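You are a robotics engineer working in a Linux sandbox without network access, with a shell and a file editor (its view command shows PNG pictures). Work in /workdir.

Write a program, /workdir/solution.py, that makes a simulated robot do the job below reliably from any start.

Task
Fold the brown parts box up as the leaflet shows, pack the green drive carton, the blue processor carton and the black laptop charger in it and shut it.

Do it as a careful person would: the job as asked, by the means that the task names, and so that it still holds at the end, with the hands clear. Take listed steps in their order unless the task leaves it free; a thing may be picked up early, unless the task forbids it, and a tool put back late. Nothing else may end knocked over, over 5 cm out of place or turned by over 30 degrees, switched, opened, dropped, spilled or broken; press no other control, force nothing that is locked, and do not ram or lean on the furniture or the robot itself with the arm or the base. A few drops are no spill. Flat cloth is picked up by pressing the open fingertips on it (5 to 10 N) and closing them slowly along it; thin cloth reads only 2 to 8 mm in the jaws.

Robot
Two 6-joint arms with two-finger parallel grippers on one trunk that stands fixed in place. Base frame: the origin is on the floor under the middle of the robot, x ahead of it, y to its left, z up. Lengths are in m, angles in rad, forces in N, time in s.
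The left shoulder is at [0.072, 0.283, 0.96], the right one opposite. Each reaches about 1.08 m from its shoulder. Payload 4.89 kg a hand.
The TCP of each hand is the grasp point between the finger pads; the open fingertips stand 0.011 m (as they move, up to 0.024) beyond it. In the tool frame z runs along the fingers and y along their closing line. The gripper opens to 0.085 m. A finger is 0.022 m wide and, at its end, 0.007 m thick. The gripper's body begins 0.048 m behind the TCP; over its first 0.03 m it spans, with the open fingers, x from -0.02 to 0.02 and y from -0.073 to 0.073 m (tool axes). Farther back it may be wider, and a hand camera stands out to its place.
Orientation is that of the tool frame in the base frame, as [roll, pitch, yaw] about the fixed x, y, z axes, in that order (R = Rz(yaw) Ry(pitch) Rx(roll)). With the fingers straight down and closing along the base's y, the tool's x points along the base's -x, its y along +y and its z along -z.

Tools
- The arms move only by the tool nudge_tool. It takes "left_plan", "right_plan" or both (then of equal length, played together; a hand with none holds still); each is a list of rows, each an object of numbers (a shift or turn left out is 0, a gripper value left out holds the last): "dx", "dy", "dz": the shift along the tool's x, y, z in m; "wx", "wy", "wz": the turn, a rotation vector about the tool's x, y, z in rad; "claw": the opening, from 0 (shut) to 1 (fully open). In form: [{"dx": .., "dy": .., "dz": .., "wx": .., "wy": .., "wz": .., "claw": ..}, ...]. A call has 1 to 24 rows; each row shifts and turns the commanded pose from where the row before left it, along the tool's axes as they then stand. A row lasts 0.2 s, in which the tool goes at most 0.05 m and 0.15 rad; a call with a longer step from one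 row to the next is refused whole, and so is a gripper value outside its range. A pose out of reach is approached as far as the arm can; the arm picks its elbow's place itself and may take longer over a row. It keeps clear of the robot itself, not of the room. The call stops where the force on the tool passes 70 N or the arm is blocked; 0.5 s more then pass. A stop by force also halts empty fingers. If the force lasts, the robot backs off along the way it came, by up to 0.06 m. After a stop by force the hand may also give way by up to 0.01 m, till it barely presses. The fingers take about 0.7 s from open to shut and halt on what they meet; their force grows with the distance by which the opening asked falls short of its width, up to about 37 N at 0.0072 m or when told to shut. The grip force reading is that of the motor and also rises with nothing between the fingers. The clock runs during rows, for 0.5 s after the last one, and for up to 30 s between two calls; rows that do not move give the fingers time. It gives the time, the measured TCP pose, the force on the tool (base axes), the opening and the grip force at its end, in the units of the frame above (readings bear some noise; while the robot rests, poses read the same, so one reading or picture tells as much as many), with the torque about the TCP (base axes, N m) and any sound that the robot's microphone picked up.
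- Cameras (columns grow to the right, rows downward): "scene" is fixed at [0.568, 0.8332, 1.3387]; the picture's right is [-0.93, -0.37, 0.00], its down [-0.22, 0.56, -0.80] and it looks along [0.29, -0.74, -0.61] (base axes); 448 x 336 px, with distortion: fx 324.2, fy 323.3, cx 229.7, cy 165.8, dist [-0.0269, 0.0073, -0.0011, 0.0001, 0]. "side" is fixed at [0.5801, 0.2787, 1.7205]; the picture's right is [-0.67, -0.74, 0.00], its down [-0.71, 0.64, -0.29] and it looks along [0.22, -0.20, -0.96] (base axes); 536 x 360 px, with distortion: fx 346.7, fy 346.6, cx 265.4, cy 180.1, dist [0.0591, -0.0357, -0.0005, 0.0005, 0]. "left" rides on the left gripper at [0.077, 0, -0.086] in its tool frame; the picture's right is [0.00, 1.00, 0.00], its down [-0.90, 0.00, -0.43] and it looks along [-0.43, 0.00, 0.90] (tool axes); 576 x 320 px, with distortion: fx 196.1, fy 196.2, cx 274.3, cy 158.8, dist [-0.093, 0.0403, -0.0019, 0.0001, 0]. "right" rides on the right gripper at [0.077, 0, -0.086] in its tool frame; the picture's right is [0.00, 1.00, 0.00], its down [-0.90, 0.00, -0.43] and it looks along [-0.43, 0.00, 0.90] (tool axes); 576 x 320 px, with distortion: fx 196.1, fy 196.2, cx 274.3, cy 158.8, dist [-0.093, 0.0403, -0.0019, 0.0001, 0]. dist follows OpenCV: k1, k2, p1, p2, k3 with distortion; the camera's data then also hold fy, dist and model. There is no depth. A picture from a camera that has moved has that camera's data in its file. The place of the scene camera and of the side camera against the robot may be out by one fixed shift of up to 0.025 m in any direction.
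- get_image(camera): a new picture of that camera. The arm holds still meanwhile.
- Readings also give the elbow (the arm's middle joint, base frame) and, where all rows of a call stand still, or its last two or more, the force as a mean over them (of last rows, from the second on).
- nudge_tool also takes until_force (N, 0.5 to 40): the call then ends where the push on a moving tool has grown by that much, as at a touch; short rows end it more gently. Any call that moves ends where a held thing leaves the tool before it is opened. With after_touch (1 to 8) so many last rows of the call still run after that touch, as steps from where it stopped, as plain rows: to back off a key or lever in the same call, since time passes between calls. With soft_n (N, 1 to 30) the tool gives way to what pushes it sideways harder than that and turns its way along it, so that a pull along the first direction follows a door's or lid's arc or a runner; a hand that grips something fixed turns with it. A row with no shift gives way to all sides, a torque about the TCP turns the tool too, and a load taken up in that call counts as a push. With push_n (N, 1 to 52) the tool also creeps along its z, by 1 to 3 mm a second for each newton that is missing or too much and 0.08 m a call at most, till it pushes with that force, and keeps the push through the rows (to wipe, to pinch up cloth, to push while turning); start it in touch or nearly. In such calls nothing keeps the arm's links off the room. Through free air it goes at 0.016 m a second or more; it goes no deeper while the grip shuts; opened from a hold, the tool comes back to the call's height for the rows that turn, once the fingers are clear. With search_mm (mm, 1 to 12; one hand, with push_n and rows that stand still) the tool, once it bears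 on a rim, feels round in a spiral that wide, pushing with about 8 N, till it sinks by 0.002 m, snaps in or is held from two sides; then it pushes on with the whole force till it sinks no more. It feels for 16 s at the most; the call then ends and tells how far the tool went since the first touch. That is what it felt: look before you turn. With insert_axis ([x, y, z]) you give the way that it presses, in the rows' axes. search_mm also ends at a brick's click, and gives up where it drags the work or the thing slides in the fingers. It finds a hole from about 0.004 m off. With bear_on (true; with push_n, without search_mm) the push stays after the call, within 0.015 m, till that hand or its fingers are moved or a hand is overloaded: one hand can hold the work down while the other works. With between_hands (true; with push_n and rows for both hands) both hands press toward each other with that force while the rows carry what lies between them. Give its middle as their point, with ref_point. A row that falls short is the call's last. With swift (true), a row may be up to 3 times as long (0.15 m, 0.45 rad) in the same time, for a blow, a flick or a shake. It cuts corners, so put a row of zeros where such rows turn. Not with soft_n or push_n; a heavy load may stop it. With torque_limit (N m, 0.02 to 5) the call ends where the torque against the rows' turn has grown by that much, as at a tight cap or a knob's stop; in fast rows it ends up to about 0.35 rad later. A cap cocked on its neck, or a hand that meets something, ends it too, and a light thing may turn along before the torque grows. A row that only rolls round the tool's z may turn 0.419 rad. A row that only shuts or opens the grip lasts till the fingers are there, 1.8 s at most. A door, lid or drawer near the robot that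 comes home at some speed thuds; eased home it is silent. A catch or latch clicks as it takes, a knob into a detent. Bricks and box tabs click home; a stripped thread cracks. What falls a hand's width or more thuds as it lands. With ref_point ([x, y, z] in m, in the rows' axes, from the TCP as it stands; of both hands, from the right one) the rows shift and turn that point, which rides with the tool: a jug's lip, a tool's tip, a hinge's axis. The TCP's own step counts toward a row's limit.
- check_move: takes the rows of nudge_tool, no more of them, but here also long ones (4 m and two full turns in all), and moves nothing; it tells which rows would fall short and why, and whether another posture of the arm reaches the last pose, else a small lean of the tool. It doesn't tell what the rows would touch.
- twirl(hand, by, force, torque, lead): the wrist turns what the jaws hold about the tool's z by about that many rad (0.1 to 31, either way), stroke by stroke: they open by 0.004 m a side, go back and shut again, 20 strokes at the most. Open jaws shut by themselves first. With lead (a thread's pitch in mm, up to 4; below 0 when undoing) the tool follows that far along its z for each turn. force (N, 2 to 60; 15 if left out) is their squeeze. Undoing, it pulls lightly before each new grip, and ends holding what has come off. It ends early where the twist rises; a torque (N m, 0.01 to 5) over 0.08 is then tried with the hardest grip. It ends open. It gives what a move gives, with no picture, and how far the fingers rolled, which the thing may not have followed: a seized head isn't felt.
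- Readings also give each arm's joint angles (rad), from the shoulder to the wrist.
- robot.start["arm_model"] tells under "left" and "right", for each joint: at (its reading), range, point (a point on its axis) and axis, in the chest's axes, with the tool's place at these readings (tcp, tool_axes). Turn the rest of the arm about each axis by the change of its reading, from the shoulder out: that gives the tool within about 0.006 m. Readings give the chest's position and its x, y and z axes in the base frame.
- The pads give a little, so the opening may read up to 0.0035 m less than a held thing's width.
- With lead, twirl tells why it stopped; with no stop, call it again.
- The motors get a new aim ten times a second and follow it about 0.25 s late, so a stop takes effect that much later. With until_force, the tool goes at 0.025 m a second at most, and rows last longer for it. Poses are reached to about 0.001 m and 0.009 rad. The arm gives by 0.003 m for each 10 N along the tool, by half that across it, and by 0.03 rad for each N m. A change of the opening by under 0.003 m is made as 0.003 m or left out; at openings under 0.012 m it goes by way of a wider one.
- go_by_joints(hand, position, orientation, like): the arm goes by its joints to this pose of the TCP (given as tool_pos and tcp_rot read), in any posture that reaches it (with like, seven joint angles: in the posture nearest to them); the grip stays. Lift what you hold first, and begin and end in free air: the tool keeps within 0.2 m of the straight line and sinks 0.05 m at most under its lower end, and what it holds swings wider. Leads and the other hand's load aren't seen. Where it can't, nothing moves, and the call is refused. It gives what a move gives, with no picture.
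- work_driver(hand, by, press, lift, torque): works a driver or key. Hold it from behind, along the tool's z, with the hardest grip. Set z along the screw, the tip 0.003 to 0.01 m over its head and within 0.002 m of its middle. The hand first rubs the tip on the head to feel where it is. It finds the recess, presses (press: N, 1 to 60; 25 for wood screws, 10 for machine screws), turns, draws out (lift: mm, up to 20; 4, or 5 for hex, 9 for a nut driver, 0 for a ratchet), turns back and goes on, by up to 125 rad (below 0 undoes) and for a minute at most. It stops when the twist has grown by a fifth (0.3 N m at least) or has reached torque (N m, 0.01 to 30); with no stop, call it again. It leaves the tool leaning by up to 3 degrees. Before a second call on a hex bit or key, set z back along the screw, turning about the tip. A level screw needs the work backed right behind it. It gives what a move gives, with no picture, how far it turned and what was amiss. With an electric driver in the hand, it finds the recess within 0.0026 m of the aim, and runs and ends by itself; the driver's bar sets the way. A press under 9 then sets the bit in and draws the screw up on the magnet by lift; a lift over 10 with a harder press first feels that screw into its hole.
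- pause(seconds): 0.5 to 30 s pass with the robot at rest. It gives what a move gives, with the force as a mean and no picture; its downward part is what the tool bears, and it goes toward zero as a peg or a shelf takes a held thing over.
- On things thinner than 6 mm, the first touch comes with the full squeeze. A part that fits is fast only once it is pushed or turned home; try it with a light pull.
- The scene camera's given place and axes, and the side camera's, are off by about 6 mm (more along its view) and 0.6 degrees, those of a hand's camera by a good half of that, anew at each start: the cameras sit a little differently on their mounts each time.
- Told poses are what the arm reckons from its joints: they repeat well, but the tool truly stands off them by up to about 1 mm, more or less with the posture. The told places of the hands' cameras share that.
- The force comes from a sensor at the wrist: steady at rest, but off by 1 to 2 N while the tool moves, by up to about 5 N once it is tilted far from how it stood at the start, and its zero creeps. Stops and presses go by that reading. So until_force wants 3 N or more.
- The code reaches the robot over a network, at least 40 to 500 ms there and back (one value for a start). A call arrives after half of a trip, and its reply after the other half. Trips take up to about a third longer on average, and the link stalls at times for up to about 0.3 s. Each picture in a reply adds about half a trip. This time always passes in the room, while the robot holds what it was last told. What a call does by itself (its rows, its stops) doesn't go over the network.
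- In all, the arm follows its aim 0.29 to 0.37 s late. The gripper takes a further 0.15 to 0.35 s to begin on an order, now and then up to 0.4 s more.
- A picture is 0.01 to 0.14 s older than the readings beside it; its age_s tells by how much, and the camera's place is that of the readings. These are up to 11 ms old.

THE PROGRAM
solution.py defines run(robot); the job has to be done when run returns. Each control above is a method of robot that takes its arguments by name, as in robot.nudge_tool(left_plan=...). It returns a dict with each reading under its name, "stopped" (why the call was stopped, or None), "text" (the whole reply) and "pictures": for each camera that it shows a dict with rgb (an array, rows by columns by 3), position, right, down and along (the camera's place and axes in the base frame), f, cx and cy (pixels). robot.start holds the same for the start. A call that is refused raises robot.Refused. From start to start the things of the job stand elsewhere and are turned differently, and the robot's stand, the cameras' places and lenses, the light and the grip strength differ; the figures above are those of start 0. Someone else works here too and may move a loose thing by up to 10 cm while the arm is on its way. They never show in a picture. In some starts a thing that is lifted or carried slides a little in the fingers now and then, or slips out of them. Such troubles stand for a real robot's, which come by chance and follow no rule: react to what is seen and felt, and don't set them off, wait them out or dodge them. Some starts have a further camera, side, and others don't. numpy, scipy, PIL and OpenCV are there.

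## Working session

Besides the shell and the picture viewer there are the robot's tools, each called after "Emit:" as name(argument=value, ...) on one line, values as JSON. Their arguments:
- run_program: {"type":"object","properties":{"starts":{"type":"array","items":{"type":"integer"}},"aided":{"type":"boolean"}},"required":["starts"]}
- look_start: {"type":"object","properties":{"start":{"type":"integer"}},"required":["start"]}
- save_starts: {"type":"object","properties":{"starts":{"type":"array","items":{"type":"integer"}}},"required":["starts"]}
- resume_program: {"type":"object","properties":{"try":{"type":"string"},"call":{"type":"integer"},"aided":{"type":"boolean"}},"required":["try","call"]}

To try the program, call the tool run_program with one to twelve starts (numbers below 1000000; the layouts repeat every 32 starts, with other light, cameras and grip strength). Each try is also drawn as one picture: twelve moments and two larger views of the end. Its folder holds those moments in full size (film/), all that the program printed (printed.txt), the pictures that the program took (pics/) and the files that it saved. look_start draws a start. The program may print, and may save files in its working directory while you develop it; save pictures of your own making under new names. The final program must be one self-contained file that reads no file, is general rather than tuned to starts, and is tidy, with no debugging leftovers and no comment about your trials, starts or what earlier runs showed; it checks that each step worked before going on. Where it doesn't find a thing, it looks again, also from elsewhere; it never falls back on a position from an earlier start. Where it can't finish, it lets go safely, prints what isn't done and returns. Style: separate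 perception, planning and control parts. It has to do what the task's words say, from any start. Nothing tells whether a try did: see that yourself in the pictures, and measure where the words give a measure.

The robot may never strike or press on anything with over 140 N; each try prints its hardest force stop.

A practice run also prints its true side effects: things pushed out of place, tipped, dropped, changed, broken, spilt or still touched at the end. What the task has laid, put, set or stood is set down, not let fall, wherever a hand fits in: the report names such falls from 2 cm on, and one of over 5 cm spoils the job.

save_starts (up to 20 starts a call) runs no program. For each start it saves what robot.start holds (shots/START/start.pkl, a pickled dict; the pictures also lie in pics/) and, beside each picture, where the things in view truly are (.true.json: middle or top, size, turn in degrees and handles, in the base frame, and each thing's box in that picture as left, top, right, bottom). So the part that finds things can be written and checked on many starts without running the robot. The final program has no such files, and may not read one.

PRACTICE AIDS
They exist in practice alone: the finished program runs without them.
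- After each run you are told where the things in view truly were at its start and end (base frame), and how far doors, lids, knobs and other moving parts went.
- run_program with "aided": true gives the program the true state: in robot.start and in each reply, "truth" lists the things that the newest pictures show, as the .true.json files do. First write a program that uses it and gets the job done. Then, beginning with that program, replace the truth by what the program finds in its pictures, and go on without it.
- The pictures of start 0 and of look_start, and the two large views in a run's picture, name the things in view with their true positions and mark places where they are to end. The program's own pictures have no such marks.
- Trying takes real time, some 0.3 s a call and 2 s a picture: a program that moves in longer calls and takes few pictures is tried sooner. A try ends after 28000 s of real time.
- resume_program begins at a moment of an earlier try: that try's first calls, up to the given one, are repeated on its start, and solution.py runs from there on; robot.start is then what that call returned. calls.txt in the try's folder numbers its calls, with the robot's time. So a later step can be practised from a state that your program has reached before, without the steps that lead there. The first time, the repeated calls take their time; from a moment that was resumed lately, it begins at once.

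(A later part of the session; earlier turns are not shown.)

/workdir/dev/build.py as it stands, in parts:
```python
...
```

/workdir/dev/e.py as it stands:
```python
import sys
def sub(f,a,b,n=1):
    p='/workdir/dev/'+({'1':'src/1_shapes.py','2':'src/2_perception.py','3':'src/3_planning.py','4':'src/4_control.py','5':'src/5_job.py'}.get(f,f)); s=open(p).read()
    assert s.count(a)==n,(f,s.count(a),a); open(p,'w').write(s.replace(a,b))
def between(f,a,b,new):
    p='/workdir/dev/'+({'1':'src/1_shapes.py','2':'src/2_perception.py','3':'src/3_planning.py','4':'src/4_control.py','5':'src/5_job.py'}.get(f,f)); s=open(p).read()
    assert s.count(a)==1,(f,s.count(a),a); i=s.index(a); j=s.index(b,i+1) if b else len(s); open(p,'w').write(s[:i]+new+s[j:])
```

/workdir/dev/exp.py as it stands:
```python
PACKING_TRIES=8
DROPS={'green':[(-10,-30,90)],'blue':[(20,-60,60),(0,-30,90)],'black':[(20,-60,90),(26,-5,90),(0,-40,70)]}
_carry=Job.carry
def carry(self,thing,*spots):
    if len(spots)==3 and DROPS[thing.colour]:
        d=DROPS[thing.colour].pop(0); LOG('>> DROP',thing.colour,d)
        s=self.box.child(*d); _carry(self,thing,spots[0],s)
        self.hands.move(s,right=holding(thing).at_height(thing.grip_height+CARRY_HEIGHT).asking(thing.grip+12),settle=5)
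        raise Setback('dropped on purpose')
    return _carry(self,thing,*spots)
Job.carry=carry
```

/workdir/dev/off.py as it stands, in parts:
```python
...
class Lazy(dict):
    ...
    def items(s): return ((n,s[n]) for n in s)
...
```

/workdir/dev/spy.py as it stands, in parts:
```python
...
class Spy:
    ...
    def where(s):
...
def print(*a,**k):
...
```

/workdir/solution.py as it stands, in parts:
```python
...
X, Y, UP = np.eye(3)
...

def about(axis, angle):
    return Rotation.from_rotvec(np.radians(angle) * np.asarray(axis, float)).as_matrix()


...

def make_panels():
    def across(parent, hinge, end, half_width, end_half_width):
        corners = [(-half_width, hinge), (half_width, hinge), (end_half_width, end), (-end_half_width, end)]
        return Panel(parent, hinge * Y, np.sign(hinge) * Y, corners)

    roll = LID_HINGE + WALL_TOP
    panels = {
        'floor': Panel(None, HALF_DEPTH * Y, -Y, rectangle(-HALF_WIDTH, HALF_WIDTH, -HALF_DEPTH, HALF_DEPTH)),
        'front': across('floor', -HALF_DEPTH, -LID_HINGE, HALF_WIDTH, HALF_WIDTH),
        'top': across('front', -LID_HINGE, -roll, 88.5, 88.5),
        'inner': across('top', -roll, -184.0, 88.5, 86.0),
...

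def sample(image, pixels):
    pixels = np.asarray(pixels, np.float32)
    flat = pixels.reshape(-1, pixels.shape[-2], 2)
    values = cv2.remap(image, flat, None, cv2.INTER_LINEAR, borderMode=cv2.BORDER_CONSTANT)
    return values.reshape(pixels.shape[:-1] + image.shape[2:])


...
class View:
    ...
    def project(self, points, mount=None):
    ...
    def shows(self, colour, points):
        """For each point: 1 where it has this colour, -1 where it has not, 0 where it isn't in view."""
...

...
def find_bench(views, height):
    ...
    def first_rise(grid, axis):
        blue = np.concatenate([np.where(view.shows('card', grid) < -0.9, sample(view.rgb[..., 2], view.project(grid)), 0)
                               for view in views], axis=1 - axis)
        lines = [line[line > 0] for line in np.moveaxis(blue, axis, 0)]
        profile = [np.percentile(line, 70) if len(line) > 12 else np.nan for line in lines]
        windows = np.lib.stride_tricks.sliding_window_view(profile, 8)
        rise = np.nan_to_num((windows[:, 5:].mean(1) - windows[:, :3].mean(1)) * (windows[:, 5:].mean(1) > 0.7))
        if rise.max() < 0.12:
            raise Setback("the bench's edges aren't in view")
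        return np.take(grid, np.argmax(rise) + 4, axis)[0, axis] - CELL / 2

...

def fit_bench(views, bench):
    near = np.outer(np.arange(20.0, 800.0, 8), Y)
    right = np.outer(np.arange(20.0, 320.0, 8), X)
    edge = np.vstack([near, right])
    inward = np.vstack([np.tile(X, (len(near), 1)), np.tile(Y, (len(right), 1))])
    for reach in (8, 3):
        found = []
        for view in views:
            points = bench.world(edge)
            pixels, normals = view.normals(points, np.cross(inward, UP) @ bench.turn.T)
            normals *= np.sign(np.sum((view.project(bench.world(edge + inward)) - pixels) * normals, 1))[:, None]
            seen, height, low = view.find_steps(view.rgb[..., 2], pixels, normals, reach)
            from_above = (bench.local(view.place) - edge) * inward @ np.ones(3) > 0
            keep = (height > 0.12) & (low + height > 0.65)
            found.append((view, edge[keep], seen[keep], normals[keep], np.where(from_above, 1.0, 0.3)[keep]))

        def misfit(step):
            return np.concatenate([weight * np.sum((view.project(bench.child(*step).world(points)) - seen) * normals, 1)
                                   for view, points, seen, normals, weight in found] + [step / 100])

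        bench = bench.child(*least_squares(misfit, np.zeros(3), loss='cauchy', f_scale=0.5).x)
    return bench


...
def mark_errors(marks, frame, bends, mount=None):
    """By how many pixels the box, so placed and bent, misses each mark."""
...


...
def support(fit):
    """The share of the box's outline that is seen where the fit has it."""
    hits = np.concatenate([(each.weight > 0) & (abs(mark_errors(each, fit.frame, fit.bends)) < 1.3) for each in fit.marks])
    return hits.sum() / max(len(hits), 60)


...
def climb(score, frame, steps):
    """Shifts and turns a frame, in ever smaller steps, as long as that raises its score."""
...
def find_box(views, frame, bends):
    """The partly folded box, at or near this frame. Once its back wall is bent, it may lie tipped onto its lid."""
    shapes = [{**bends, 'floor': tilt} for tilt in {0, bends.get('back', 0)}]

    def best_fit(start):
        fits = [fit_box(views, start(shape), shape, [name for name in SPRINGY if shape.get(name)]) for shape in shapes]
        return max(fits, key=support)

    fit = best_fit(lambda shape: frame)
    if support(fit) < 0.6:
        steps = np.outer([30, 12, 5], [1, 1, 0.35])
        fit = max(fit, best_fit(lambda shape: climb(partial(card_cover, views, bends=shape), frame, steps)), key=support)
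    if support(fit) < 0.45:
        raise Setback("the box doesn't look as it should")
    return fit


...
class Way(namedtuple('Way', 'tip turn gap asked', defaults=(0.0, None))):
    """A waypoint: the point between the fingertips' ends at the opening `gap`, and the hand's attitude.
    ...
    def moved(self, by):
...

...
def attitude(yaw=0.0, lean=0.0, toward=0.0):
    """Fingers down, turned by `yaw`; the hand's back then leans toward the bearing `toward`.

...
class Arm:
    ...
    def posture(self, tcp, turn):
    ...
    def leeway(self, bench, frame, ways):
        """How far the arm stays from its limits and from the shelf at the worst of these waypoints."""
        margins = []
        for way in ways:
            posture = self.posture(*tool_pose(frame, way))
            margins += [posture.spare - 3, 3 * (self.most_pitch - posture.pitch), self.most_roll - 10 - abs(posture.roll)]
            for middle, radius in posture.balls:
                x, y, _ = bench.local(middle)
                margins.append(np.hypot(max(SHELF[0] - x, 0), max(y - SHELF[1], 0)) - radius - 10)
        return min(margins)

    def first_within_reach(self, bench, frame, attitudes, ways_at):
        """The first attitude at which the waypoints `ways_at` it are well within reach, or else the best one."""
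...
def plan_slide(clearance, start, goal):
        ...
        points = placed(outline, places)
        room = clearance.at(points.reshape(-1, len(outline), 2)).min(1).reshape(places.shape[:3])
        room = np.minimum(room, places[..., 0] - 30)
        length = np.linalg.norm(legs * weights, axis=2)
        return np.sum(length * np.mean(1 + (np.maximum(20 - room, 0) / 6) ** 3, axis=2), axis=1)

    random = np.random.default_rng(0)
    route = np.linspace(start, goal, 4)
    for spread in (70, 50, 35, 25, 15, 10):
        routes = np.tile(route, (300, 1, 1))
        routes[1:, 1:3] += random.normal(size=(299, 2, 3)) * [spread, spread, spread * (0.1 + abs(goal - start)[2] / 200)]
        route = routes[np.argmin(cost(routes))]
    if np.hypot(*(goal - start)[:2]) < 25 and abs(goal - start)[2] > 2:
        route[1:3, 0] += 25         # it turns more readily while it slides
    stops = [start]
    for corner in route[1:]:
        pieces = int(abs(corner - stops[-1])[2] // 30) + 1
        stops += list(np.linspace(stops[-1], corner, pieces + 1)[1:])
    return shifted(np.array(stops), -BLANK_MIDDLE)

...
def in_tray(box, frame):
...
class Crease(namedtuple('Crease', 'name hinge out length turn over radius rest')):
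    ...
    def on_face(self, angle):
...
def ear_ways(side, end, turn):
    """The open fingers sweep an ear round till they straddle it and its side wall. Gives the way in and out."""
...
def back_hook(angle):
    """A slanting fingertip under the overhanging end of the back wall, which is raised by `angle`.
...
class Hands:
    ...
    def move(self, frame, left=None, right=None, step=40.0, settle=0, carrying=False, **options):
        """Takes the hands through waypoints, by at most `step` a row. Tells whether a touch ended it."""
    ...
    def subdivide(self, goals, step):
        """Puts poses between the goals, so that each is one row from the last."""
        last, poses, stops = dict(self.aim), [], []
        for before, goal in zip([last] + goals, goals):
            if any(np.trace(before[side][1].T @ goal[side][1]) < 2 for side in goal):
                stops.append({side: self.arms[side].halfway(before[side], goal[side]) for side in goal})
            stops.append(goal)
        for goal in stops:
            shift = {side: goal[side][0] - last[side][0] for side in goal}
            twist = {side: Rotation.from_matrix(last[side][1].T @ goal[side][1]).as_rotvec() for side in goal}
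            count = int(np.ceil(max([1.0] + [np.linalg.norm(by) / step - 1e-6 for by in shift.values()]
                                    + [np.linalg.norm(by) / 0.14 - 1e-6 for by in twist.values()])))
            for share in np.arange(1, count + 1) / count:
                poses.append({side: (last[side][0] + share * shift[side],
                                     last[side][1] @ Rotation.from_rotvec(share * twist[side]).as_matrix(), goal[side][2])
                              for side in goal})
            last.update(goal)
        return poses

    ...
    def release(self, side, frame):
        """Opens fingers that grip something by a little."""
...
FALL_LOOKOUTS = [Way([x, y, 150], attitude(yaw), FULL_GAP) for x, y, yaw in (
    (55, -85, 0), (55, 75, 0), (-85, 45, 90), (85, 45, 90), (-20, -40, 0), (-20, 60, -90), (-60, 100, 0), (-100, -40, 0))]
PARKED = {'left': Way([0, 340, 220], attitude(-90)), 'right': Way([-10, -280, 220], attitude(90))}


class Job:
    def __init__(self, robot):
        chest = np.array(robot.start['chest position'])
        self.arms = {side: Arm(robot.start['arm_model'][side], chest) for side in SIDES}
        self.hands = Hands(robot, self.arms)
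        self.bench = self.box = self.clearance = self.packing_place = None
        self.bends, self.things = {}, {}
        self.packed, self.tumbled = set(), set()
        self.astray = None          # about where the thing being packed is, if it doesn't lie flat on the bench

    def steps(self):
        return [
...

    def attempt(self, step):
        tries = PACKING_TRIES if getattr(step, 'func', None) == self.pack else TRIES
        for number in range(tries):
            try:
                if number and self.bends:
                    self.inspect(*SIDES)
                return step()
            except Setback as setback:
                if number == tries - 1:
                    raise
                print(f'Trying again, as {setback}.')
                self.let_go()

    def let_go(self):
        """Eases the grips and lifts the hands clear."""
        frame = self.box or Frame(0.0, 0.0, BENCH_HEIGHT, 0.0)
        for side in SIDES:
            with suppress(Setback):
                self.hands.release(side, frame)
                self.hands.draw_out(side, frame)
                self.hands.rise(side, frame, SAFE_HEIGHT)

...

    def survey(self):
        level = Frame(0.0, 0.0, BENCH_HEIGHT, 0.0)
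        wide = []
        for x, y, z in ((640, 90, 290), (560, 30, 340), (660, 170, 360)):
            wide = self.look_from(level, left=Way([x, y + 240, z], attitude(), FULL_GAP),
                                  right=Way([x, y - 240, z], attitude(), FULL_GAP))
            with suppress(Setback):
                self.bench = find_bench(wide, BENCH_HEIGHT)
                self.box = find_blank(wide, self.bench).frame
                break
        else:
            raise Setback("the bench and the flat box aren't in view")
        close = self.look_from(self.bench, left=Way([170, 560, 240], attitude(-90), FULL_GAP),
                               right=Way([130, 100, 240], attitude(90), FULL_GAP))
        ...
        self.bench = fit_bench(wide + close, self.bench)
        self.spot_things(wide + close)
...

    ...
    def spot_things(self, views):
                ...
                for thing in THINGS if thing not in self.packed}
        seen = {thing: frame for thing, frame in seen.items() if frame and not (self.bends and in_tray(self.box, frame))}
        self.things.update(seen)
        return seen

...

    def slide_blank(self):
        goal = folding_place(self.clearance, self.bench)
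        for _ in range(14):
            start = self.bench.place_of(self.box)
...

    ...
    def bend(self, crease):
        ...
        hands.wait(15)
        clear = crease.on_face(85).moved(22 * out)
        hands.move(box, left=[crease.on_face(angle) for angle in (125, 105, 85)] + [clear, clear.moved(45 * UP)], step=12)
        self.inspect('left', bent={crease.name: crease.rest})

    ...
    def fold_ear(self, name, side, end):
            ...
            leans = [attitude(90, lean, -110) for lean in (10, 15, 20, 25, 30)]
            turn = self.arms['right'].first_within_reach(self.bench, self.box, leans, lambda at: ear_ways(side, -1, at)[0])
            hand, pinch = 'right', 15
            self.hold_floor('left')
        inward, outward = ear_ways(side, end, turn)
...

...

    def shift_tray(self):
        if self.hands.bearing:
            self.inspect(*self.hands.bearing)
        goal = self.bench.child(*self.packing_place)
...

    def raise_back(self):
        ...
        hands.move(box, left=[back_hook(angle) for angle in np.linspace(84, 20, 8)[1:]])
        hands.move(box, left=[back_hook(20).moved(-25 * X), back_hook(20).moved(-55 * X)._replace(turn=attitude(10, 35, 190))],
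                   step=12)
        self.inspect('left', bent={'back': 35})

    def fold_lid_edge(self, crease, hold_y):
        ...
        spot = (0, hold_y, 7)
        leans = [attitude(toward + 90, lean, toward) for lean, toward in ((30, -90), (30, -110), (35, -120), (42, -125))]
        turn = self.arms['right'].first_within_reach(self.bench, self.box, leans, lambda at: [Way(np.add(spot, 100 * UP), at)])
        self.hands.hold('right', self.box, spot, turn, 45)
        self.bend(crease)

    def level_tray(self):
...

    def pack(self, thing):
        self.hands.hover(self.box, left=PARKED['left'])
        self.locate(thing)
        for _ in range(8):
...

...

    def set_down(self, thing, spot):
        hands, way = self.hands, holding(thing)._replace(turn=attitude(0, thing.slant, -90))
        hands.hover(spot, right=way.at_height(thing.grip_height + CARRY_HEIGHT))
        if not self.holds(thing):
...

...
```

```bash
cd /workdir/dev && PYTHONPATH=. python3 - <<'E'
from e import *
sub('2',"""        blue = np.concatenate([np.where(view.shows('card', grid) < -0.9, sample(view.rgb[..., 2], view.project(grid)), 0)
                               for view in views], axis=1 - axis)
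""","""        blue = np.concatenate([(view.shows('card', grid) < -0.9) * sample(view.rgb[..., 2], view.project(grid))
                               for view in views], axis=1 - axis)
""")
sub('2',"""    hits = np.concatenate([(each.weight > 0) & (abs(mark_errors(each, fit.frame, fit.bends)) < 1.3) for each in fit.marks])
""","""    hits = np.concatenate([(each.weight > 0) & (abs(mark_errors(each, fit.frame, fit.bends)) < 1.3)
                           for each in fit.marks])
""")
sub('2',"""        fit = max(fit, best_fit(lambda shape: climb(partial(card_cover, views, bends=shape), frame, steps)), key=support)
""","""        moved = best_fit(lambda shape: climb(partial(card_cover, views, bends=shape), frame, steps))
        fit = max(fit, moved, key=support)
""")
sub('3',"""            margins += [posture.spare - 3, 3 * (self.most_pitch - posture.pitch), self.most_roll - 10 - abs(posture.roll)]
""","""            margins += [posture.spare - 3, 3 * (self.most_pitch - posture.pitch),
                        self.most_roll - 10 - abs(posture.roll)]
""")
sub('3',"""    for spread in (70, 50, 35, 25, 15, 10):
        routes = np.tile(route, (300, 1, 1))
        routes[1:, 1:3] += random.normal(size=(299, 2, 3)) * [spread, spread, spread * (0.1 + abs(goal - start)[2] / 200)]
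""","""    scales = np.array([1.0, 1.0, 0.1 + abs(goal - start)[2] / 200])
    for spread in (70, 50, 35, 25, 15, 10):
        routes = np.tile(route, (300, 1, 1))
        routes[1:, 1:3] += random.normal(size=(299, 2, 3)) * spread * scales
""")
sub('4',"""                poses.append({side: (last[side][0] + share * shift[side],
                                     last[side][1] @ Rotation.from_rotvec(share * twist[side]).as_matrix(), goal[side][2])
                              for side in goal})
""","""                poses.append({side: (last[side][0] + share * shift[side],
                                     last[side][1] @ Rotation.from_rotvec(share * twist[side]).as_matrix(),
                                     goal[side][2]) for side in goal})
""")
sub('5',"""    (55, -85, 0), (55, 75, 0), (-85, 45, 90), (85, 45, 90), (-20, -40, 0), (-20, 60, -90), (-60, 100, 0), (-100, -40, 0))]
""","""    (55, -85, 0), (55, 75, 0), (-85, 45, 90), (85, 45, 90),
    (-20, -40, 0), (-20, 60, -90), (-60, 100, 0), (-100, -40, 0))]
""")
sub('5',"""        seen = {thing: frame for thing, frame in seen.items() if frame and not (self.bends and in_tray(self.box, frame))}
""","""        seen = {thing: frame for thing, frame in seen.items()
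                if frame and not (self.bends and in_tray(self.box, frame))}
""")
sub('5',"""        clear = crease.on_face(85).moved(22 * out)
        hands.move(box, left=[crease.on_face(angle) for angle in (125, 105, 85)] + [clear, clear.moved(45 * UP)], step=12)
""","""        easing = [crease.on_face(angle) for angle in (125, 105, 85)]
        clear = easing[-1].moved(22 * out)
        hands.move(box, left=easing + [clear, clear.moved(45 * UP)], step=12)
""")
sub('5',"""            turn = self.arms['right'].first_within_reach(self.bench, self.box, leans, lambda at: ear_ways(side, -1, at)[0])
""","""            turn = self.arms['right'].first_within_reach(self.bench, self.box, leans,
                                                         lambda at: ear_ways(side, end, at)[0])
""")
sub('5',"""        hands.move(box, left=[back_hook(20).moved(-25 * X), back_hook(20).moved(-55 * X)._replace(turn=attitude(10, 35, 190))],
                   step=12)
""","""        clear = back_hook(20).moved(-55 * X)._replace(turn=attitude(10, 35, 190))
        hands.move(box, left=[back_hook(20).moved(-25 * X), clear], step=12)
""")
sub('5',"""        leans = [attitude(toward + 90, lean, toward) for lean, toward in ((30, -90), (30, -110), (35, -120), (42, -125))]
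        turn = self.arms['right'].first_within_reach(self.bench, self.box, leans, lambda at: [Way(np.add(spot, 100 * UP), at)])
""","""        leans = [attitude(toward + 90, lean, toward)
                 for lean, toward in ((30, -90), (30, -110), (35, -120), (42, -125))]
        turn = self.arms['right'].first_within_reach(self.bench, self.box, leans,
                                                     lambda at: [Way(np.add(spot, 100 * UP), at)])
""")
# docstrings
sub('1','def about(axis, angle):\n','def about(axis, angle):\n    """The matrix of a turn about an axis."""\n')
sub('1','def make_panels():\n','def make_panels():\n    """The panels of the flat blank, each with the hinge to its parent and the direction away from that."""\n')
sub('2','def sample(image, pixels):\n','def sample(image, pixels):\n    """The image\'s values at these pixels; 0 outside it."""\n')
sub('2','def fit_bench(views, bench):\n','def fit_bench(views, bench):\n    """Fits the bench\'s frame to its near and right edges."""\n')
sub('5','class Job:\n','class Job:\n    """The steps of the job, and what is known of the bench, the box and the things."""\n\n')
sub('5','    def attempt(self, step):\n','    def attempt(self, step):\n        """Does a step. After a setback the hands let go, the box is found anew and the step is begun again."""\n')
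sub('5','    def survey(self):\n','    def survey(self):\n        """Finds the bench, the blank, the things and the free room, and corrects the cameras\' mounts."""\n')
sub('5','    def slide_blank(self):\n','    def slide_blank(self):\n        """Brings the blank to where its near side overhangs the bench, so that fingers get under it."""\n')
sub('5','    def shift_tray(self):\n','    def shift_tray(self):\n        """Takes the tray by its front wall to the packing place."""\n')
sub('5','    def pack(self, thing):\n','    def pack(self, thing):\n        """Finds the thing, draws it nearer if need be, and puts it in the tray."""\n')
sub('5','    def set_down(self, thing, spot):\n','    def set_down(self, thing, spot):\n        """Lowers the held thing till it touches, and lets go of it."""\n')
E
cd .. && python3 dev/build.py final && awk 'length>120 {print NR": "$0}' solution.py; tail -14 solution.py; diff <(cat tmp/src_048/*.py) solution.py | grep -c '^[<>]'
```

```text
            raise Setback("the lid has sprung open again")


def run(robot):
    job = Job(robot)
    steps = job.steps()
    for number, (_, step) in enumerate(steps):
        try:
            job.attempt(step)
        except (Setback, robot.Refused) as setback:
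            job.let_go()
            print(f'Stopped, as {setback}. Not done: ' + '; '.join(title for title, _ in steps[number:]) + '.')
            return
    print('The box is folded, packed and shut.')
54
```

```bash
cd /workdir/dev && PYTHONPATH=. python3 - <<'E'
from e import *
sub('5',"""        except (Setback, robot.Refused) as setback:
            job.let_go()
            print(f'Stopped, as {setback}. Not done: ' + '; '.join(title for title, _ in steps[number:]) + '.')
""","""        except Exception as trouble:
            job.let_go()
            print(f'Stopped, as {trouble}. Not done: ' + '; '.join(title for title, _ in steps[number:]) + '.')
""")
sub('5',"""            with suppress(Setback):
                self.hands.release(side, frame)
""","""            with suppress(Setback, self.hands.robot.Refused):
                self.hands.release(side, frame)
""")
E
cd .. && python3 dev/build.py final && cp -r dev/src tmp/src_050 && cp solution.py tmp/final_050.py && python3 -c "
import numpy as np
r=np.random.default_rng(5); p=r.permutation(32); print([int(32*r.integers(100,30000)+k) for k in p]); print(p)"
```

```text
[867709, 262921, 349090, 844839, 182039, 64664, 360939, 653030, 120172, 835697, 329507, 220699, 524159, 859955, 848953, 837716, 296417, 20912, 747738, 680158, 740882, 4324, 39452, 484815, 323882, 421005, 894262, 197664, 508357, 314101, 285422, 774568]
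[29  9  2  7 23 24 11  6 12 17  3 27 31 19 25 20  1 16 26 30 18  4 28 15
 10 13 22  0  5 21 14  8]
```

Emit:
run_program(starts=[867709,262921,349090,844839,182039,64664,360939,653030,120172,835697,329507])

```text
start 867709: the program ran to its end; ended at 231 s after 77 calls; force stops 0; side effects: none; picture: runs/050_start867709/film.png
truly, at the start (base frame, m): brown parts box middle [0.765, 0.091, 0.741], turned -18.0 degrees; green drive carton middle [0.774, -0.182, 0.749], turned -33.0 degrees; brown parts box inside top [0.765, 0.093, 0.743], turned -18.0 degrees; blue processor carton middle [0.668, -0.144, 0.75], turned -174.0 degrees; black laptop charger middle [0.945, -0.206, 0.753], turned -17.0 degrees; brown parts box left back ear middle [0.686, 0.225, 0.741], turned to 0.0 degrees (shut 90.0, open 0.0); brown parts box left lid wing middle [0.727, 0.317, 0.741], turned to 0.0 degrees (shut 90.0, open 0.0); brown parts box left side middle [0.654, 0.128, 0.741], turned to -0.0 degrees (shut 90.0, open 0.0); brown parts box back wall middle [0.797, 0.189, 0.741], turned to -0.0 degrees (shut 90.0, open 0.0); brown parts box lid middle [0.827, 0.281, 0.741], turned to 0.0 degrees (shut 90.0, open 0.0); brown parts box left front ear middle [0.621, 0.031, 0.741], turned to -0.0 degrees (shut 90.0, open 0.0); brown parts box lid flap middle [0.857, 0.368, 0.741], turned to 0.0 degrees (shut 90.0, open 0.0); brown parts box right back ear middle [0.908, 0.151, 0.741], turned to 0.0 degrees (shut 90.0, open 0.0); dirty fan middle [0.71, 0.51, 0.752], turned -90.0 degrees; brown parts box front wall middle [0.733, -0.006, 0.741], turned to -0.0 degrees (shut 90.0, open 0.0); brown parts box right lid wing middle [0.93, 0.25, 0.741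], turned to 0.0 degrees (shut 90.0, open 0.0)
truly, at the end (base frame, m): brown parts box middle [0.69, 0.144, 0.742], turned -6.0 degrees; green drive carton middle [0.774, -0.182, 0.749], turned -33.0 degrees; brown parts box inside top [0.69, 0.145, 0.743], turned -6.0 degrees; blue processor carton middle [0.668, -0.144, 0.75], turned -174.0 degrees; black laptop charger middle [0.945, -0.206, 0.753], turned -17.0 degrees; brown parts box front wall middle [0.679, 0.042, 0.742], turned to 0.0 degrees (shut 90.0, open 0.0); brown parts box left side middle [0.599, 0.153, 0.767], turned to 90.4 degrees (shut 90.0, open 0.0); brown parts box wall top middle [0.676, 0.013, 0.742], turned to 0.1 degrees (shut 90.0, open 0.0); brown parts box left front ear middle [0.576, 0.055, 0.767], turned to -25.6 degrees (shut 90.0, open 0.0); brown parts box inner wall middle [0.673, -0.015, 0.742], turned to -0.0 degrees (shut 90.0, open 0.0); brown parts box right front ear middle [0.795, 0.029, 0.742], turned to 0.0 degrees (shut 90.0, open 0.0); brown parts box right side middle [0.806, 0.131, 0.742], turned to 0.0 degrees (shut 90.0, open 0.0); brown parts box back wall middle [0.7, 0.245, 0.742], turned to -0.0 degrees (shut 90.0, open 0.0); brown parts box left back ear middle [0.597, 0.253, 0.767], turned to -25.6 degrees (shut 90.0, open 0.0); brown parts box lid middle [0.711, 0.342, 0.742], turned to -0.0 degrees (shut 90.0, open 0.0); brown parts box right back ear middle [0.817, 0.232, 0.742], turned to 0.0 degrees (shut 90.0, open 0.0)
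truly, parts that move: brown parts box left back ear turns from 90 (shut) to 0 (open) degrees: 0 at the start, -48.1 to 0 on the way, -25.6 at the end; brown parts box left lid wing turns from 90 (shut) to 0 (open) degrees: 0 at the start, 0 to 0 on the way, 0 at the end; brown parts box left side turns from 90 (shut) to 0 (open) degrees: -0 at the start, -2.8 to 151.6 on the way, 90.4 at the end; brown parts box back wall turns from 90 (shut) to 0 (open) degrees: -0 at the start, -0 to -0 on the way, -0 at the end; brown parts box lid turns from 90 (shut) to 0 (open) degrees: 0 at the start, 0 to 0 on the way, -0 at the end; brown parts box left front ear turns from 90 (shut) to 0 (open) degrees: -0 at the start, -48.1 to -0 on the way, -25.6 at the end; brown parts box lid flap turns from 90 (shut) to 0 (open) degrees: 0 at the start, 0 to 0 on the way, 0 at the end; brown parts box right back ear turns from 90 (shut) to 0 (open) degrees: 0 at the start, 0 to 0 on the way, 0 at the end
Trying again, as the near side hasn't stayed folded.
Trying again, as the near side hasn't stayed folded.
Stopped, as the near side hasn't stayed folded. Not done: fold up the near side wall; fold up the far side wall; fold in the far back ear; fold in the near back ear; fold in the far front ear; fold in the near front ear; raise the front wall; roll the front wall over the ears; lock the front wall's tabs; draw the tray toward the things; raise the back wall; fold the lid's near wing; fold the lid's far wing; fold the lid's flap; set the tray level again; pack the green drive carton; pack the blue processor carton; pack the black laptop charger; push the box fully onto the bench; shut the lid.

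start 262921: the program ran to its end; ended at 796 s after 318 calls; force stops 0; side effects: none; picture: runs/050_start262921/film.png
truly, at the start (base frame, m): brown parts box middle [0.754, 0.135, 0.741], turned 5.0 degrees; green drive carton middle [0.766, -0.129, 0.749], turned -117.0 degrees; brown parts box inside top [0.754, 0.137, 0.743], turned 5.0 degrees; blue processor carton middle [0.646, -0.146, 0.75], turned -104.0 degrees; black laptop charger middle [0.919, -0.127, 0.753], turned 103.0 degrees; brown parts box left back ear middle [0.63, 0.228, 0.741], turned to 0.0 degrees (shut 90.0, open 0.0); brown parts box left lid wing middle [0.632, 0.329, 0.741], turned to 0.0 degrees (shut 90.0, open 0.0); brown parts box lid middle [0.739, 0.334, 0.741], turned to 0.0 degrees (shut 90.0, open 0.0); brown parts box back wall middle [0.746, 0.237, 0.741], turned to -0.0 degrees (shut 90.0, open 0.0); brown parts box left side middle [0.637, 0.126, 0.741], turned to 0.0 degrees (shut 90.0, open 0.0); brown parts box lid flap middle [0.731, 0.426, 0.741], turned to 0.0 degrees (shut 90.0, open 0.0); brown parts box left front ear middle [0.646, 0.024, 0.741], turned to -0.0 degrees (shut 90.0, open 0.0); brown parts box right lid wing middle [0.844, 0.346, 0.741], turned to 0.0 degrees (shut 90.0, open 0.0); brown parts box right back ear middle [0.863, 0.246, 0.741], turned to 0.0 degrees (shut 90.0, open 0.0); dirty fan middle [0.66, 0.56, 0.752], turned -90.0 degrees; brown parts box front wall middle [0.762, 0.033, 0.741], turned to -0.0 degrees (shut 90.0, open 0.0)
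truly, at the end (base frame, m): brown parts box middle [0.688, 0.112, 0.741], turned 0.0 degrees; green drive carton middle [0.647, 0.114, 0.752], turned -90.0 degrees; brown parts box inside top [0.688, 0.113, 0.743], turned 0.0 degrees; blue processor carton middle [0.717, 0.143, 0.753], turned -90.0 degrees; black laptop charger middle [0.715, 0.083, 0.756], turned 179.0 degrees; brown parts box wall top middle [0.687, 0.038, 0.793], turned to 80.7 degrees (shut 90.0, open 0.0); brown parts box lid flap middle [0.687, 0.046, 0.772], turned to 87.5 degrees (shut 90.0, open 0.0); brown parts box front wall middle [0.687, 0.035, 0.767], turned to 89.5 degrees (shut 90.0, open 0.0); brown parts box inner wall middle [0.687, 0.042, 0.768], turned to 98.4 degrees (shut 90.0, open 0.0); brown parts box lid middle [0.688, 0.119, 0.793], turned to 92.1 degrees (shut 90.0, open 0.0); brown parts box right front ear middle [0.749, 0.038, 0.767], turned to 89.6 degrees (shut 90.0, open 0.0); brown parts box left front ear middle [0.625, 0.038, 0.767], turned to 89.6 degrees (shut 90.0, open 0.0); brown parts box right lid wing middle [0.775, 0.115, 0.773], turned to 88.1 degrees (shut 90.0, open 0.0); brown parts box left lid wing middle [0.6, 0.116, 0.773], turned to 89.4 degrees (shut 90.0, open 0.0); brown parts box right side middle [0.779, 0.111, 0.767], turned to 90.6 degrees (shut 90.0, open 0.0); brown parts box left side middle [0.596, 0.112, 0.767], turned to 90.3 degrees (shut 90.0, open 0.0)
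truly, parts that move: brown parts box left back ear turns from 90 (shut) to 0 (open) degrees: 0 at the start, -45.5 to 166.5 on the way, 89.6 at the end; brown parts box left lid wing turns from 90 (shut) to 0 (open) degrees: 0 at the start, -4.2 to 149.7 on the way, 89.4 at the end; brown parts box lid turns from 90 (shut) to 0 (open) degrees: 0 at the start, -0.7 to 92.3 on the way, 92.1 at the end; brown parts box back wall turns from 90 (shut) to 0 (open) degrees: -0 at the start, -0.1 to 90.5 on the way, 90.3 at the end; brown parts box left side turns from 90 (shut) to 0 (open) degrees: 0 at the start, -2.3 to 150.9 on the way, 90.3 at the end; brown parts box lid flap turns from 90 (shut) to 0 (open) degrees: 0 at the start, 0 to 137 on the way, 87.5 at the end; brown parts box left front ear turns from 90 (shut) to 0 (open) degrees: -0 at the start, -45.5 to 161.6 on the way, 89.6 at the end; brown parts box right lid wing turns from 90 (shut) to 0 (open) degrees: 0 at the start, 0 to 147 on the way, 88.1 at the end
The box is folded, packed and shut.

start 349090: the program ran to its end; ended at 795 s after 325 calls; force stops 0; side effects: none; picture: runs/050_start349090/film.png
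truly, at the start (base frame, m): brown parts box middle [0.726, 0.157, 0.741], turned 21.0 degrees; green drive carton middle [0.8, -0.111, 0.749], turned 85.0 degrees; brown parts box inside top [0.725, 0.159, 0.743], turned 21.0 degrees; blue processor carton middle [0.644, -0.078, 0.75], turned -178.0 degrees; black laptop charger middle [0.923, -0.061, 0.753], turned 0.0 degrees; brown parts box lid middle [0.656, 0.343, 0.741], turned to -0.0 degrees (shut 90.0, open 0.0); brown parts box lid flap middle [0.623, 0.43, 0.741], turned to 0.0 degrees (shut 90.0, open 0.0); large fan rotor middle [0.91, -0.38, 0.961], turned to 0.0 degrees (shut 0.0, open 360.0); large case fan middle [0.91, -0.38, 0.96], turned -90.0 degrees; brown parts box right lid wing middle [0.754, 0.384, 0.741], turned to 0.0 degrees (shut 90.0, open 0.0); brown parts box left lid wing middle [0.555, 0.309, 0.741], turned to 0.0 degrees (shut 90.0, open 0.0); brown parts box back wall middle [0.69, 0.253, 0.741], turned to -0.0 degrees (shut 90.0, open 0.0); dirty fan middle [0.66, 0.56, 0.752], turned -90.0 degrees; brown parts box right back ear middle [0.8, 0.293, 0.741], turned to 0.0 degrees (shut 90.0, open 0.0); knurled thumb nut middle [0.755, 0.685, 0.841], turned -90.0 degrees; brown parts box left back ear middle [0.581, 0.211, 0.741], turned to 0.0 degrees (shut 90.0, open 0.0)
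truly, at the end (base frame, m): brown parts box middle [0.687, 0.108, 0.741], turned -1.0 degrees; green drive carton middle [0.646, 0.11, 0.752], turned 90.0 degrees; brown parts box inside top [0.687, 0.11, 0.743], turned -1.0 degrees; blue processor carton middle [0.717, 0.141, 0.753], turned 179.0 degrees; black laptop charger middle [0.714, 0.079, 0.756], turned -1.0 degrees; brown parts box wall top middle [0.686, 0.035, 0.793], turned to 82.9 degrees (shut 90.0, open 0.0); brown parts box lid flap middle [0.686, 0.043, 0.773], turned to 87.6 degrees (shut 90.0, open 0.0); brown parts box front wall middle [0.686, 0.032, 0.767], turned to 89.5 degrees (shut 90.0, open 0.0); brown parts box inner wall middle [0.686, 0.039, 0.768], turned to 96.3 degrees (shut 90.0, open 0.0); brown parts box lid middle [0.687, 0.116, 0.793], turned to 92.0 degrees (shut 90.0, open 0.0); brown parts box left front ear middle [0.624, 0.036, 0.767], turned to 89.6 degrees (shut 90.0, open 0.0); brown parts box right front ear middle [0.748, 0.034, 0.767], turned to 89.6 degrees (shut 90.0, open 0.0); brown parts box left lid wing middle [0.599, 0.113, 0.774], turned to 89.1 degrees (shut 90.0, open 0.0); brown parts box right lid wing middle [0.774, 0.111, 0.774], turned to 88.1 degrees (shut 90.0, open 0.0); brown parts box left side middle [0.595, 0.109, 0.767], turned to 90.5 degrees (shut 90.0, open 0.0); brown parts box right side middle [0.778, 0.108, 0.767], turned to 90.6 degrees (shut 90.0, open 0.0)
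truly, parts that move: brown parts box lid turns from 90 (shut) to 0 (open) degrees: -0 at the start, -0.9 to 92.2 on the way, 92 at the end; brown parts box lid flap turns from 90 (shut) to 0 (open) degrees: 0 at the start, 0 to 137.6 on the way, 87.6 at the end; large fan rotor turns from 0 (shut) to 360 (open) degrees: 0 at the start, 0 to 0 on the way, 0 at the end; brown parts box right lid wing turns from 90 (shut) to 0 (open) degrees: 0 at the start, 0 to 147.2 on the way, 88.1 at the end; brown parts box left lid wing turns from 90 (shut) to 0 (open) degrees: 0 at the start, -4.3 to 149.1 on the way, 89.1 at the end; brown parts box back wall turns from 90 (shut) to 0 (open) degrees: -0 at the start, -0 to 90.5 on the way, 90.4 at the end; brown parts box right back ear turns from 90 (shut) to 0 (open) degrees: 0 at the start, -56.6 to 166.2 on the way, 90 at the end; brown parts box left back ear turns from 90 (shut) to 0 (open) degrees: 0 at the start, -47.7 to 167.2 on the way, 90.1 at the end
The box is folded, packed and shut.

start 844839: the program ran to its end; ended at 782 s after 320 calls; force stops 0; side effects: none; picture: runs/050_start844839/film.png
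truly, at the start (base frame, m): brown parts box middle [0.744, 0.159, 0.741], turned 32.0 degrees; green drive carton middle [0.773, -0.107, 0.749], turned 114.0 degrees; brown parts box inside top [0.743, 0.161, 0.743], turned 32.0 degrees; blue processor carton middle [0.661, -0.112, 0.75], turned -100.0 degrees; black laptop charger middle [0.871, -0.137, 0.753], turned 171.0 degrees; large fan rotor middle [0.91, -0.38, 0.961], turned to 0.0 degrees (shut 0.0, open 360.0); large case fan middle [0.91, -0.38, 0.96], turned -90.0 degrees; brown parts box back wall middle [0.69, 0.246, 0.741], turned to -0.0 degrees (shut 90.0, open 0.0); brown parts box left back ear middle [0.591, 0.183, 0.741], turned to 0.0 degrees (shut 90.0, open 0.0); brown parts box lid middle [0.638, 0.328, 0.741], turned to -0.0 degrees (shut 90.0, open 0.0); brown parts box left lid wing middle [0.546, 0.274, 0.741], turned to 0.0 degrees (shut 90.0, open 0.0); brown parts box left side middle [0.645, 0.097, 0.741], turned to 0.0 degrees (shut 90.0, open 0.0); small fan rotor middle [0.91, -0.52, 0.961], turned to 0.0 degrees (shut 0.0, open 360.0); small case fan middle [0.91, -0.52, 0.96], turned -90.0 degrees; brown parts box right back ear middle [0.789, 0.307, 0.741], turned to 0.0 degrees (shut 90.0, open 0.0); brown parts box right lid wing middle [0.727, 0.387, 0.741], turned to 0.0 degrees (shut 90.0, open 0.0)
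truly, at the end (base frame, m): brown parts box middle [0.686, 0.111, 0.741], turned 0.0 degrees; green drive carton middle [0.645, 0.113, 0.752], turned 90.0 degrees; brown parts box inside top [0.686, 0.113, 0.743], turned 0.0 degrees; blue processor carton middle [0.715, 0.144, 0.753], turned -90.0 degrees; black laptop charger middle [0.714, 0.083, 0.756], turned 180.0 degrees; brown parts box wall top middle [0.686, 0.038, 0.793], turned to 80.4 degrees (shut 90.0, open 0.0); brown parts box lid flap middle [0.686, 0.046, 0.772], turned to 87.6 degrees (shut 90.0, open 0.0); brown parts box front wall middle [0.686, 0.034, 0.767], turned to 89.5 degrees (shut 90.0, open 0.0); brown parts box inner wall middle [0.686, 0.042, 0.769], turned to 98.7 degrees (shut 90.0, open 0.0); brown parts box lid middle [0.686, 0.118, 0.793], turned to 92.1 degrees (shut 90.0, open 0.0); brown parts box right front ear middle [0.748, 0.038, 0.767], turned to 89.6 degrees (shut 90.0, open 0.0); brown parts box left front ear middle [0.624, 0.038, 0.767], turned to 89.6 degrees (shut 90.0, open 0.0); brown parts box right lid wing middle [0.773, 0.115, 0.773], turned to 88.1 degrees (shut 90.0, open 0.0); brown parts box left lid wing middle [0.598, 0.115, 0.773], turned to 88.6 degrees (shut 90.0, open 0.0); brown parts box right side middle [0.777, 0.111, 0.767], turned to 90.5 degrees (shut 90.0, open 0.0); brown parts box left side middle [0.595, 0.112, 0.767], turned to 90.5 degrees (shut 90.0, open 0.0)
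truly, parts that move: large fan rotor turns from 0 (shut) to 360 (open) degrees: 0 at the start, 0 to 0 on the way, 0 at the end; brown parts box back wall turns from 90 (shut) to 0 (open) degrees: -0 at the start, -0.1 to 90.5 on the way, 90.3 at the end; brown parts box left back ear turns from 90 (shut) to 0 (open) degrees: 0 at the start, -50.4 to 168.4 on the way, 90.6 at the end; brown parts box lid turns from 90 (shut) to 0 (open) degrees: -0 at the start, -0.6 to 92.2 on the way, 92.1 at the end; brown parts box left lid wing turns from 90 (shut) to 0 (open) degrees: 0 at the start, -4.1 to 148.1 on the way, 88.6 at the end; brown parts box left side turns from 90 (shut) to 0 (open) degrees: 0 at the start, -1.8 to 152.2 on the way, 90.5 at the end; small fan rotor turns from 0 (shut) to 360 (open) degrees: 0 at the start, 0 to 0 on the way, 0 at the end; brown parts box right back ear turns from 90 (shut) to 0 (open) degrees: 0 at the start, -57.7 to 166.7 on the way, 90.1 at the end
The box is folded, packed and shut.

start 182039: the program ran to its end; ended at 784 s after 314 calls; force stops 0; side effects: none; picture: runs/050_start182039/film.png
truly, at the start (base frame, m): brown parts box middle [0.762, 0.067, 0.741], turned -1.0 degrees; green drive carton middle [0.858, -0.207, 0.749], turned -179.0 degrees; brown parts box inside top [0.763, 0.068, 0.743], turned -1.0 degrees; blue processor carton middle [0.742, -0.229, 0.75], turned -64.0 degrees; black laptop charger middle [0.962, -0.168, 0.753], turned 4.0 degrees; brown parts box left back ear middle [0.648, 0.171, 0.741], turned to 0.0 degrees (shut 90.0, open 0.0); brown parts box left lid wing middle [0.66, 0.271, 0.741], turned to 0.0 degrees (shut 90.0, open 0.0); brown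 parts box back wall middle [0.765, 0.169, 0.741], turned to -0.0 degrees (shut 90.0, open 0.0); brown parts box lid middle [0.767, 0.266, 0.741], turned to 0.0 degrees (shut 90.0, open 0.0); brown parts box left side middle [0.645, 0.069, 0.741], turned to -0.0 degrees (shut 90.0, open 0.0); brown parts box lid flap middle [0.768, 0.358, 0.741], turned to 0.0 degrees (shut 90.0, open 0.0); brown parts box right lid wing middle [0.873, 0.267, 0.741], turned to 0.0 degrees (shut 90.0, open 0.0); brown parts box right back ear middle [0.882, 0.166, 0.741], turned to 0.0 degrees (shut 90.0, open 0.0); brown parts box left front ear middle [0.643, -0.033, 0.741], turned to -0.0 degrees (shut 90.0, open 0.0); dirty fan middle [0.71, 0.46, 0.752], turned -90.0 degrees; brown parts box front wall middle [0.76, -0.036, 0.741], turned to -0.0 degrees (shut 90.0, open 0.0)
truly, at the end (base frame, m): brown parts box middle [0.735, 0.056, 0.741], turned 0.0 degrees; green drive carton middle [0.694, 0.057, 0.752], turned -90.0 degrees; brown parts box inside top [0.735, 0.057, 0.743], turned 0.0 degrees; blue processor carton middle [0.765, 0.089, 0.753], turned 0.0 degrees; black laptop charger middle [0.764, 0.028, 0.756], turned -1.0 degrees; brown parts box wall top middle [0.735, -0.018, 0.793], turned to 81.2 degrees (shut 90.0, open 0.0); brown parts box lid flap middle [0.735, -0.009, 0.772], turned to 87.6 degrees (shut 90.0, open 0.0); brown parts box front wall middle [0.735, -0.021, 0.767], turned to 89.5 degrees (shut 90.0, open 0.0); brown parts box inner wall middle [0.735, -0.014, 0.768], turned to 97.9 degrees (shut 90.0, open 0.0); brown parts box lid middle [0.735, 0.063, 0.793], turned to 92.1 degrees (shut 90.0, open 0.0); brown parts box right front ear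 middle [0.797, -0.018, 0.767], turned to 89.6 degrees (shut 90.0, open 0.0); brown parts box left front ear middle [0.673, -0.017, 0.767], turned to 89.6 degrees (shut 90.0, open 0.0); brown parts box right lid wing middle [0.823, 0.059, 0.774], turned to 88.1 degrees (shut 90.0, open 0.0); brown parts box left lid wing middle [0.648, 0.06, 0.774], turned to 88.7 degrees (shut 90.0, open 0.0); brown parts box right side middle [0.827, 0.055, 0.767], turned to 90.6 degrees (shut 90.0, open 0.0); brown parts box left side middle [0.644, 0.056, 0.767], turned to 90.6 degrees (shut 90.0, open 0.0)
truly, parts that move: brown parts box left back ear turns from 90 (shut) to 0 (open) degrees: 0 at the start, -47.5 to 165.3 on the way, 88.9 at the end; brown parts box left lid wing turns from 90 (shut) to 0 (open) degrees: 0 at the start, -3.8 to 148.4 on the way, 88.7 at the end; brown parts box back wall turns from 90 (shut) to 0 (open) degrees: -0 at the start, -0 to 90.5 on the way, 90.1 at the end; brown parts box lid turns from 90 (shut) to 0 (open) degrees: 0 at the start, -0.9 to 92.2 on the way, 92.1 at the end; brown parts box left side turns from 90 (shut) to 0 (open) degrees: -0 at the start, -1.8 to 151.4 on the way, 90.6 at the end; brown parts box lid flap turns from 90 (shut) to 0 (open) degrees: 0 at the start, 0 to 135.5 on the way, 87.6 at the end; brown parts box right lid wing turns from 90 (shut) to 0 (open) degrees: 0 at the start, 0 to 146.1 on the way, 88.1 at the end; brown parts box right back ear turns from 90 (shut) to 0 (open) degrees: 0 at the start, -49.1 to 165.2 on the way, 90 at the end
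The box is folded, packed and shut.

start 64664: the program ran to its end; ended at 941 s after 337 calls; force stops 0; side effects: none; picture: runs/050_start64664/film.png
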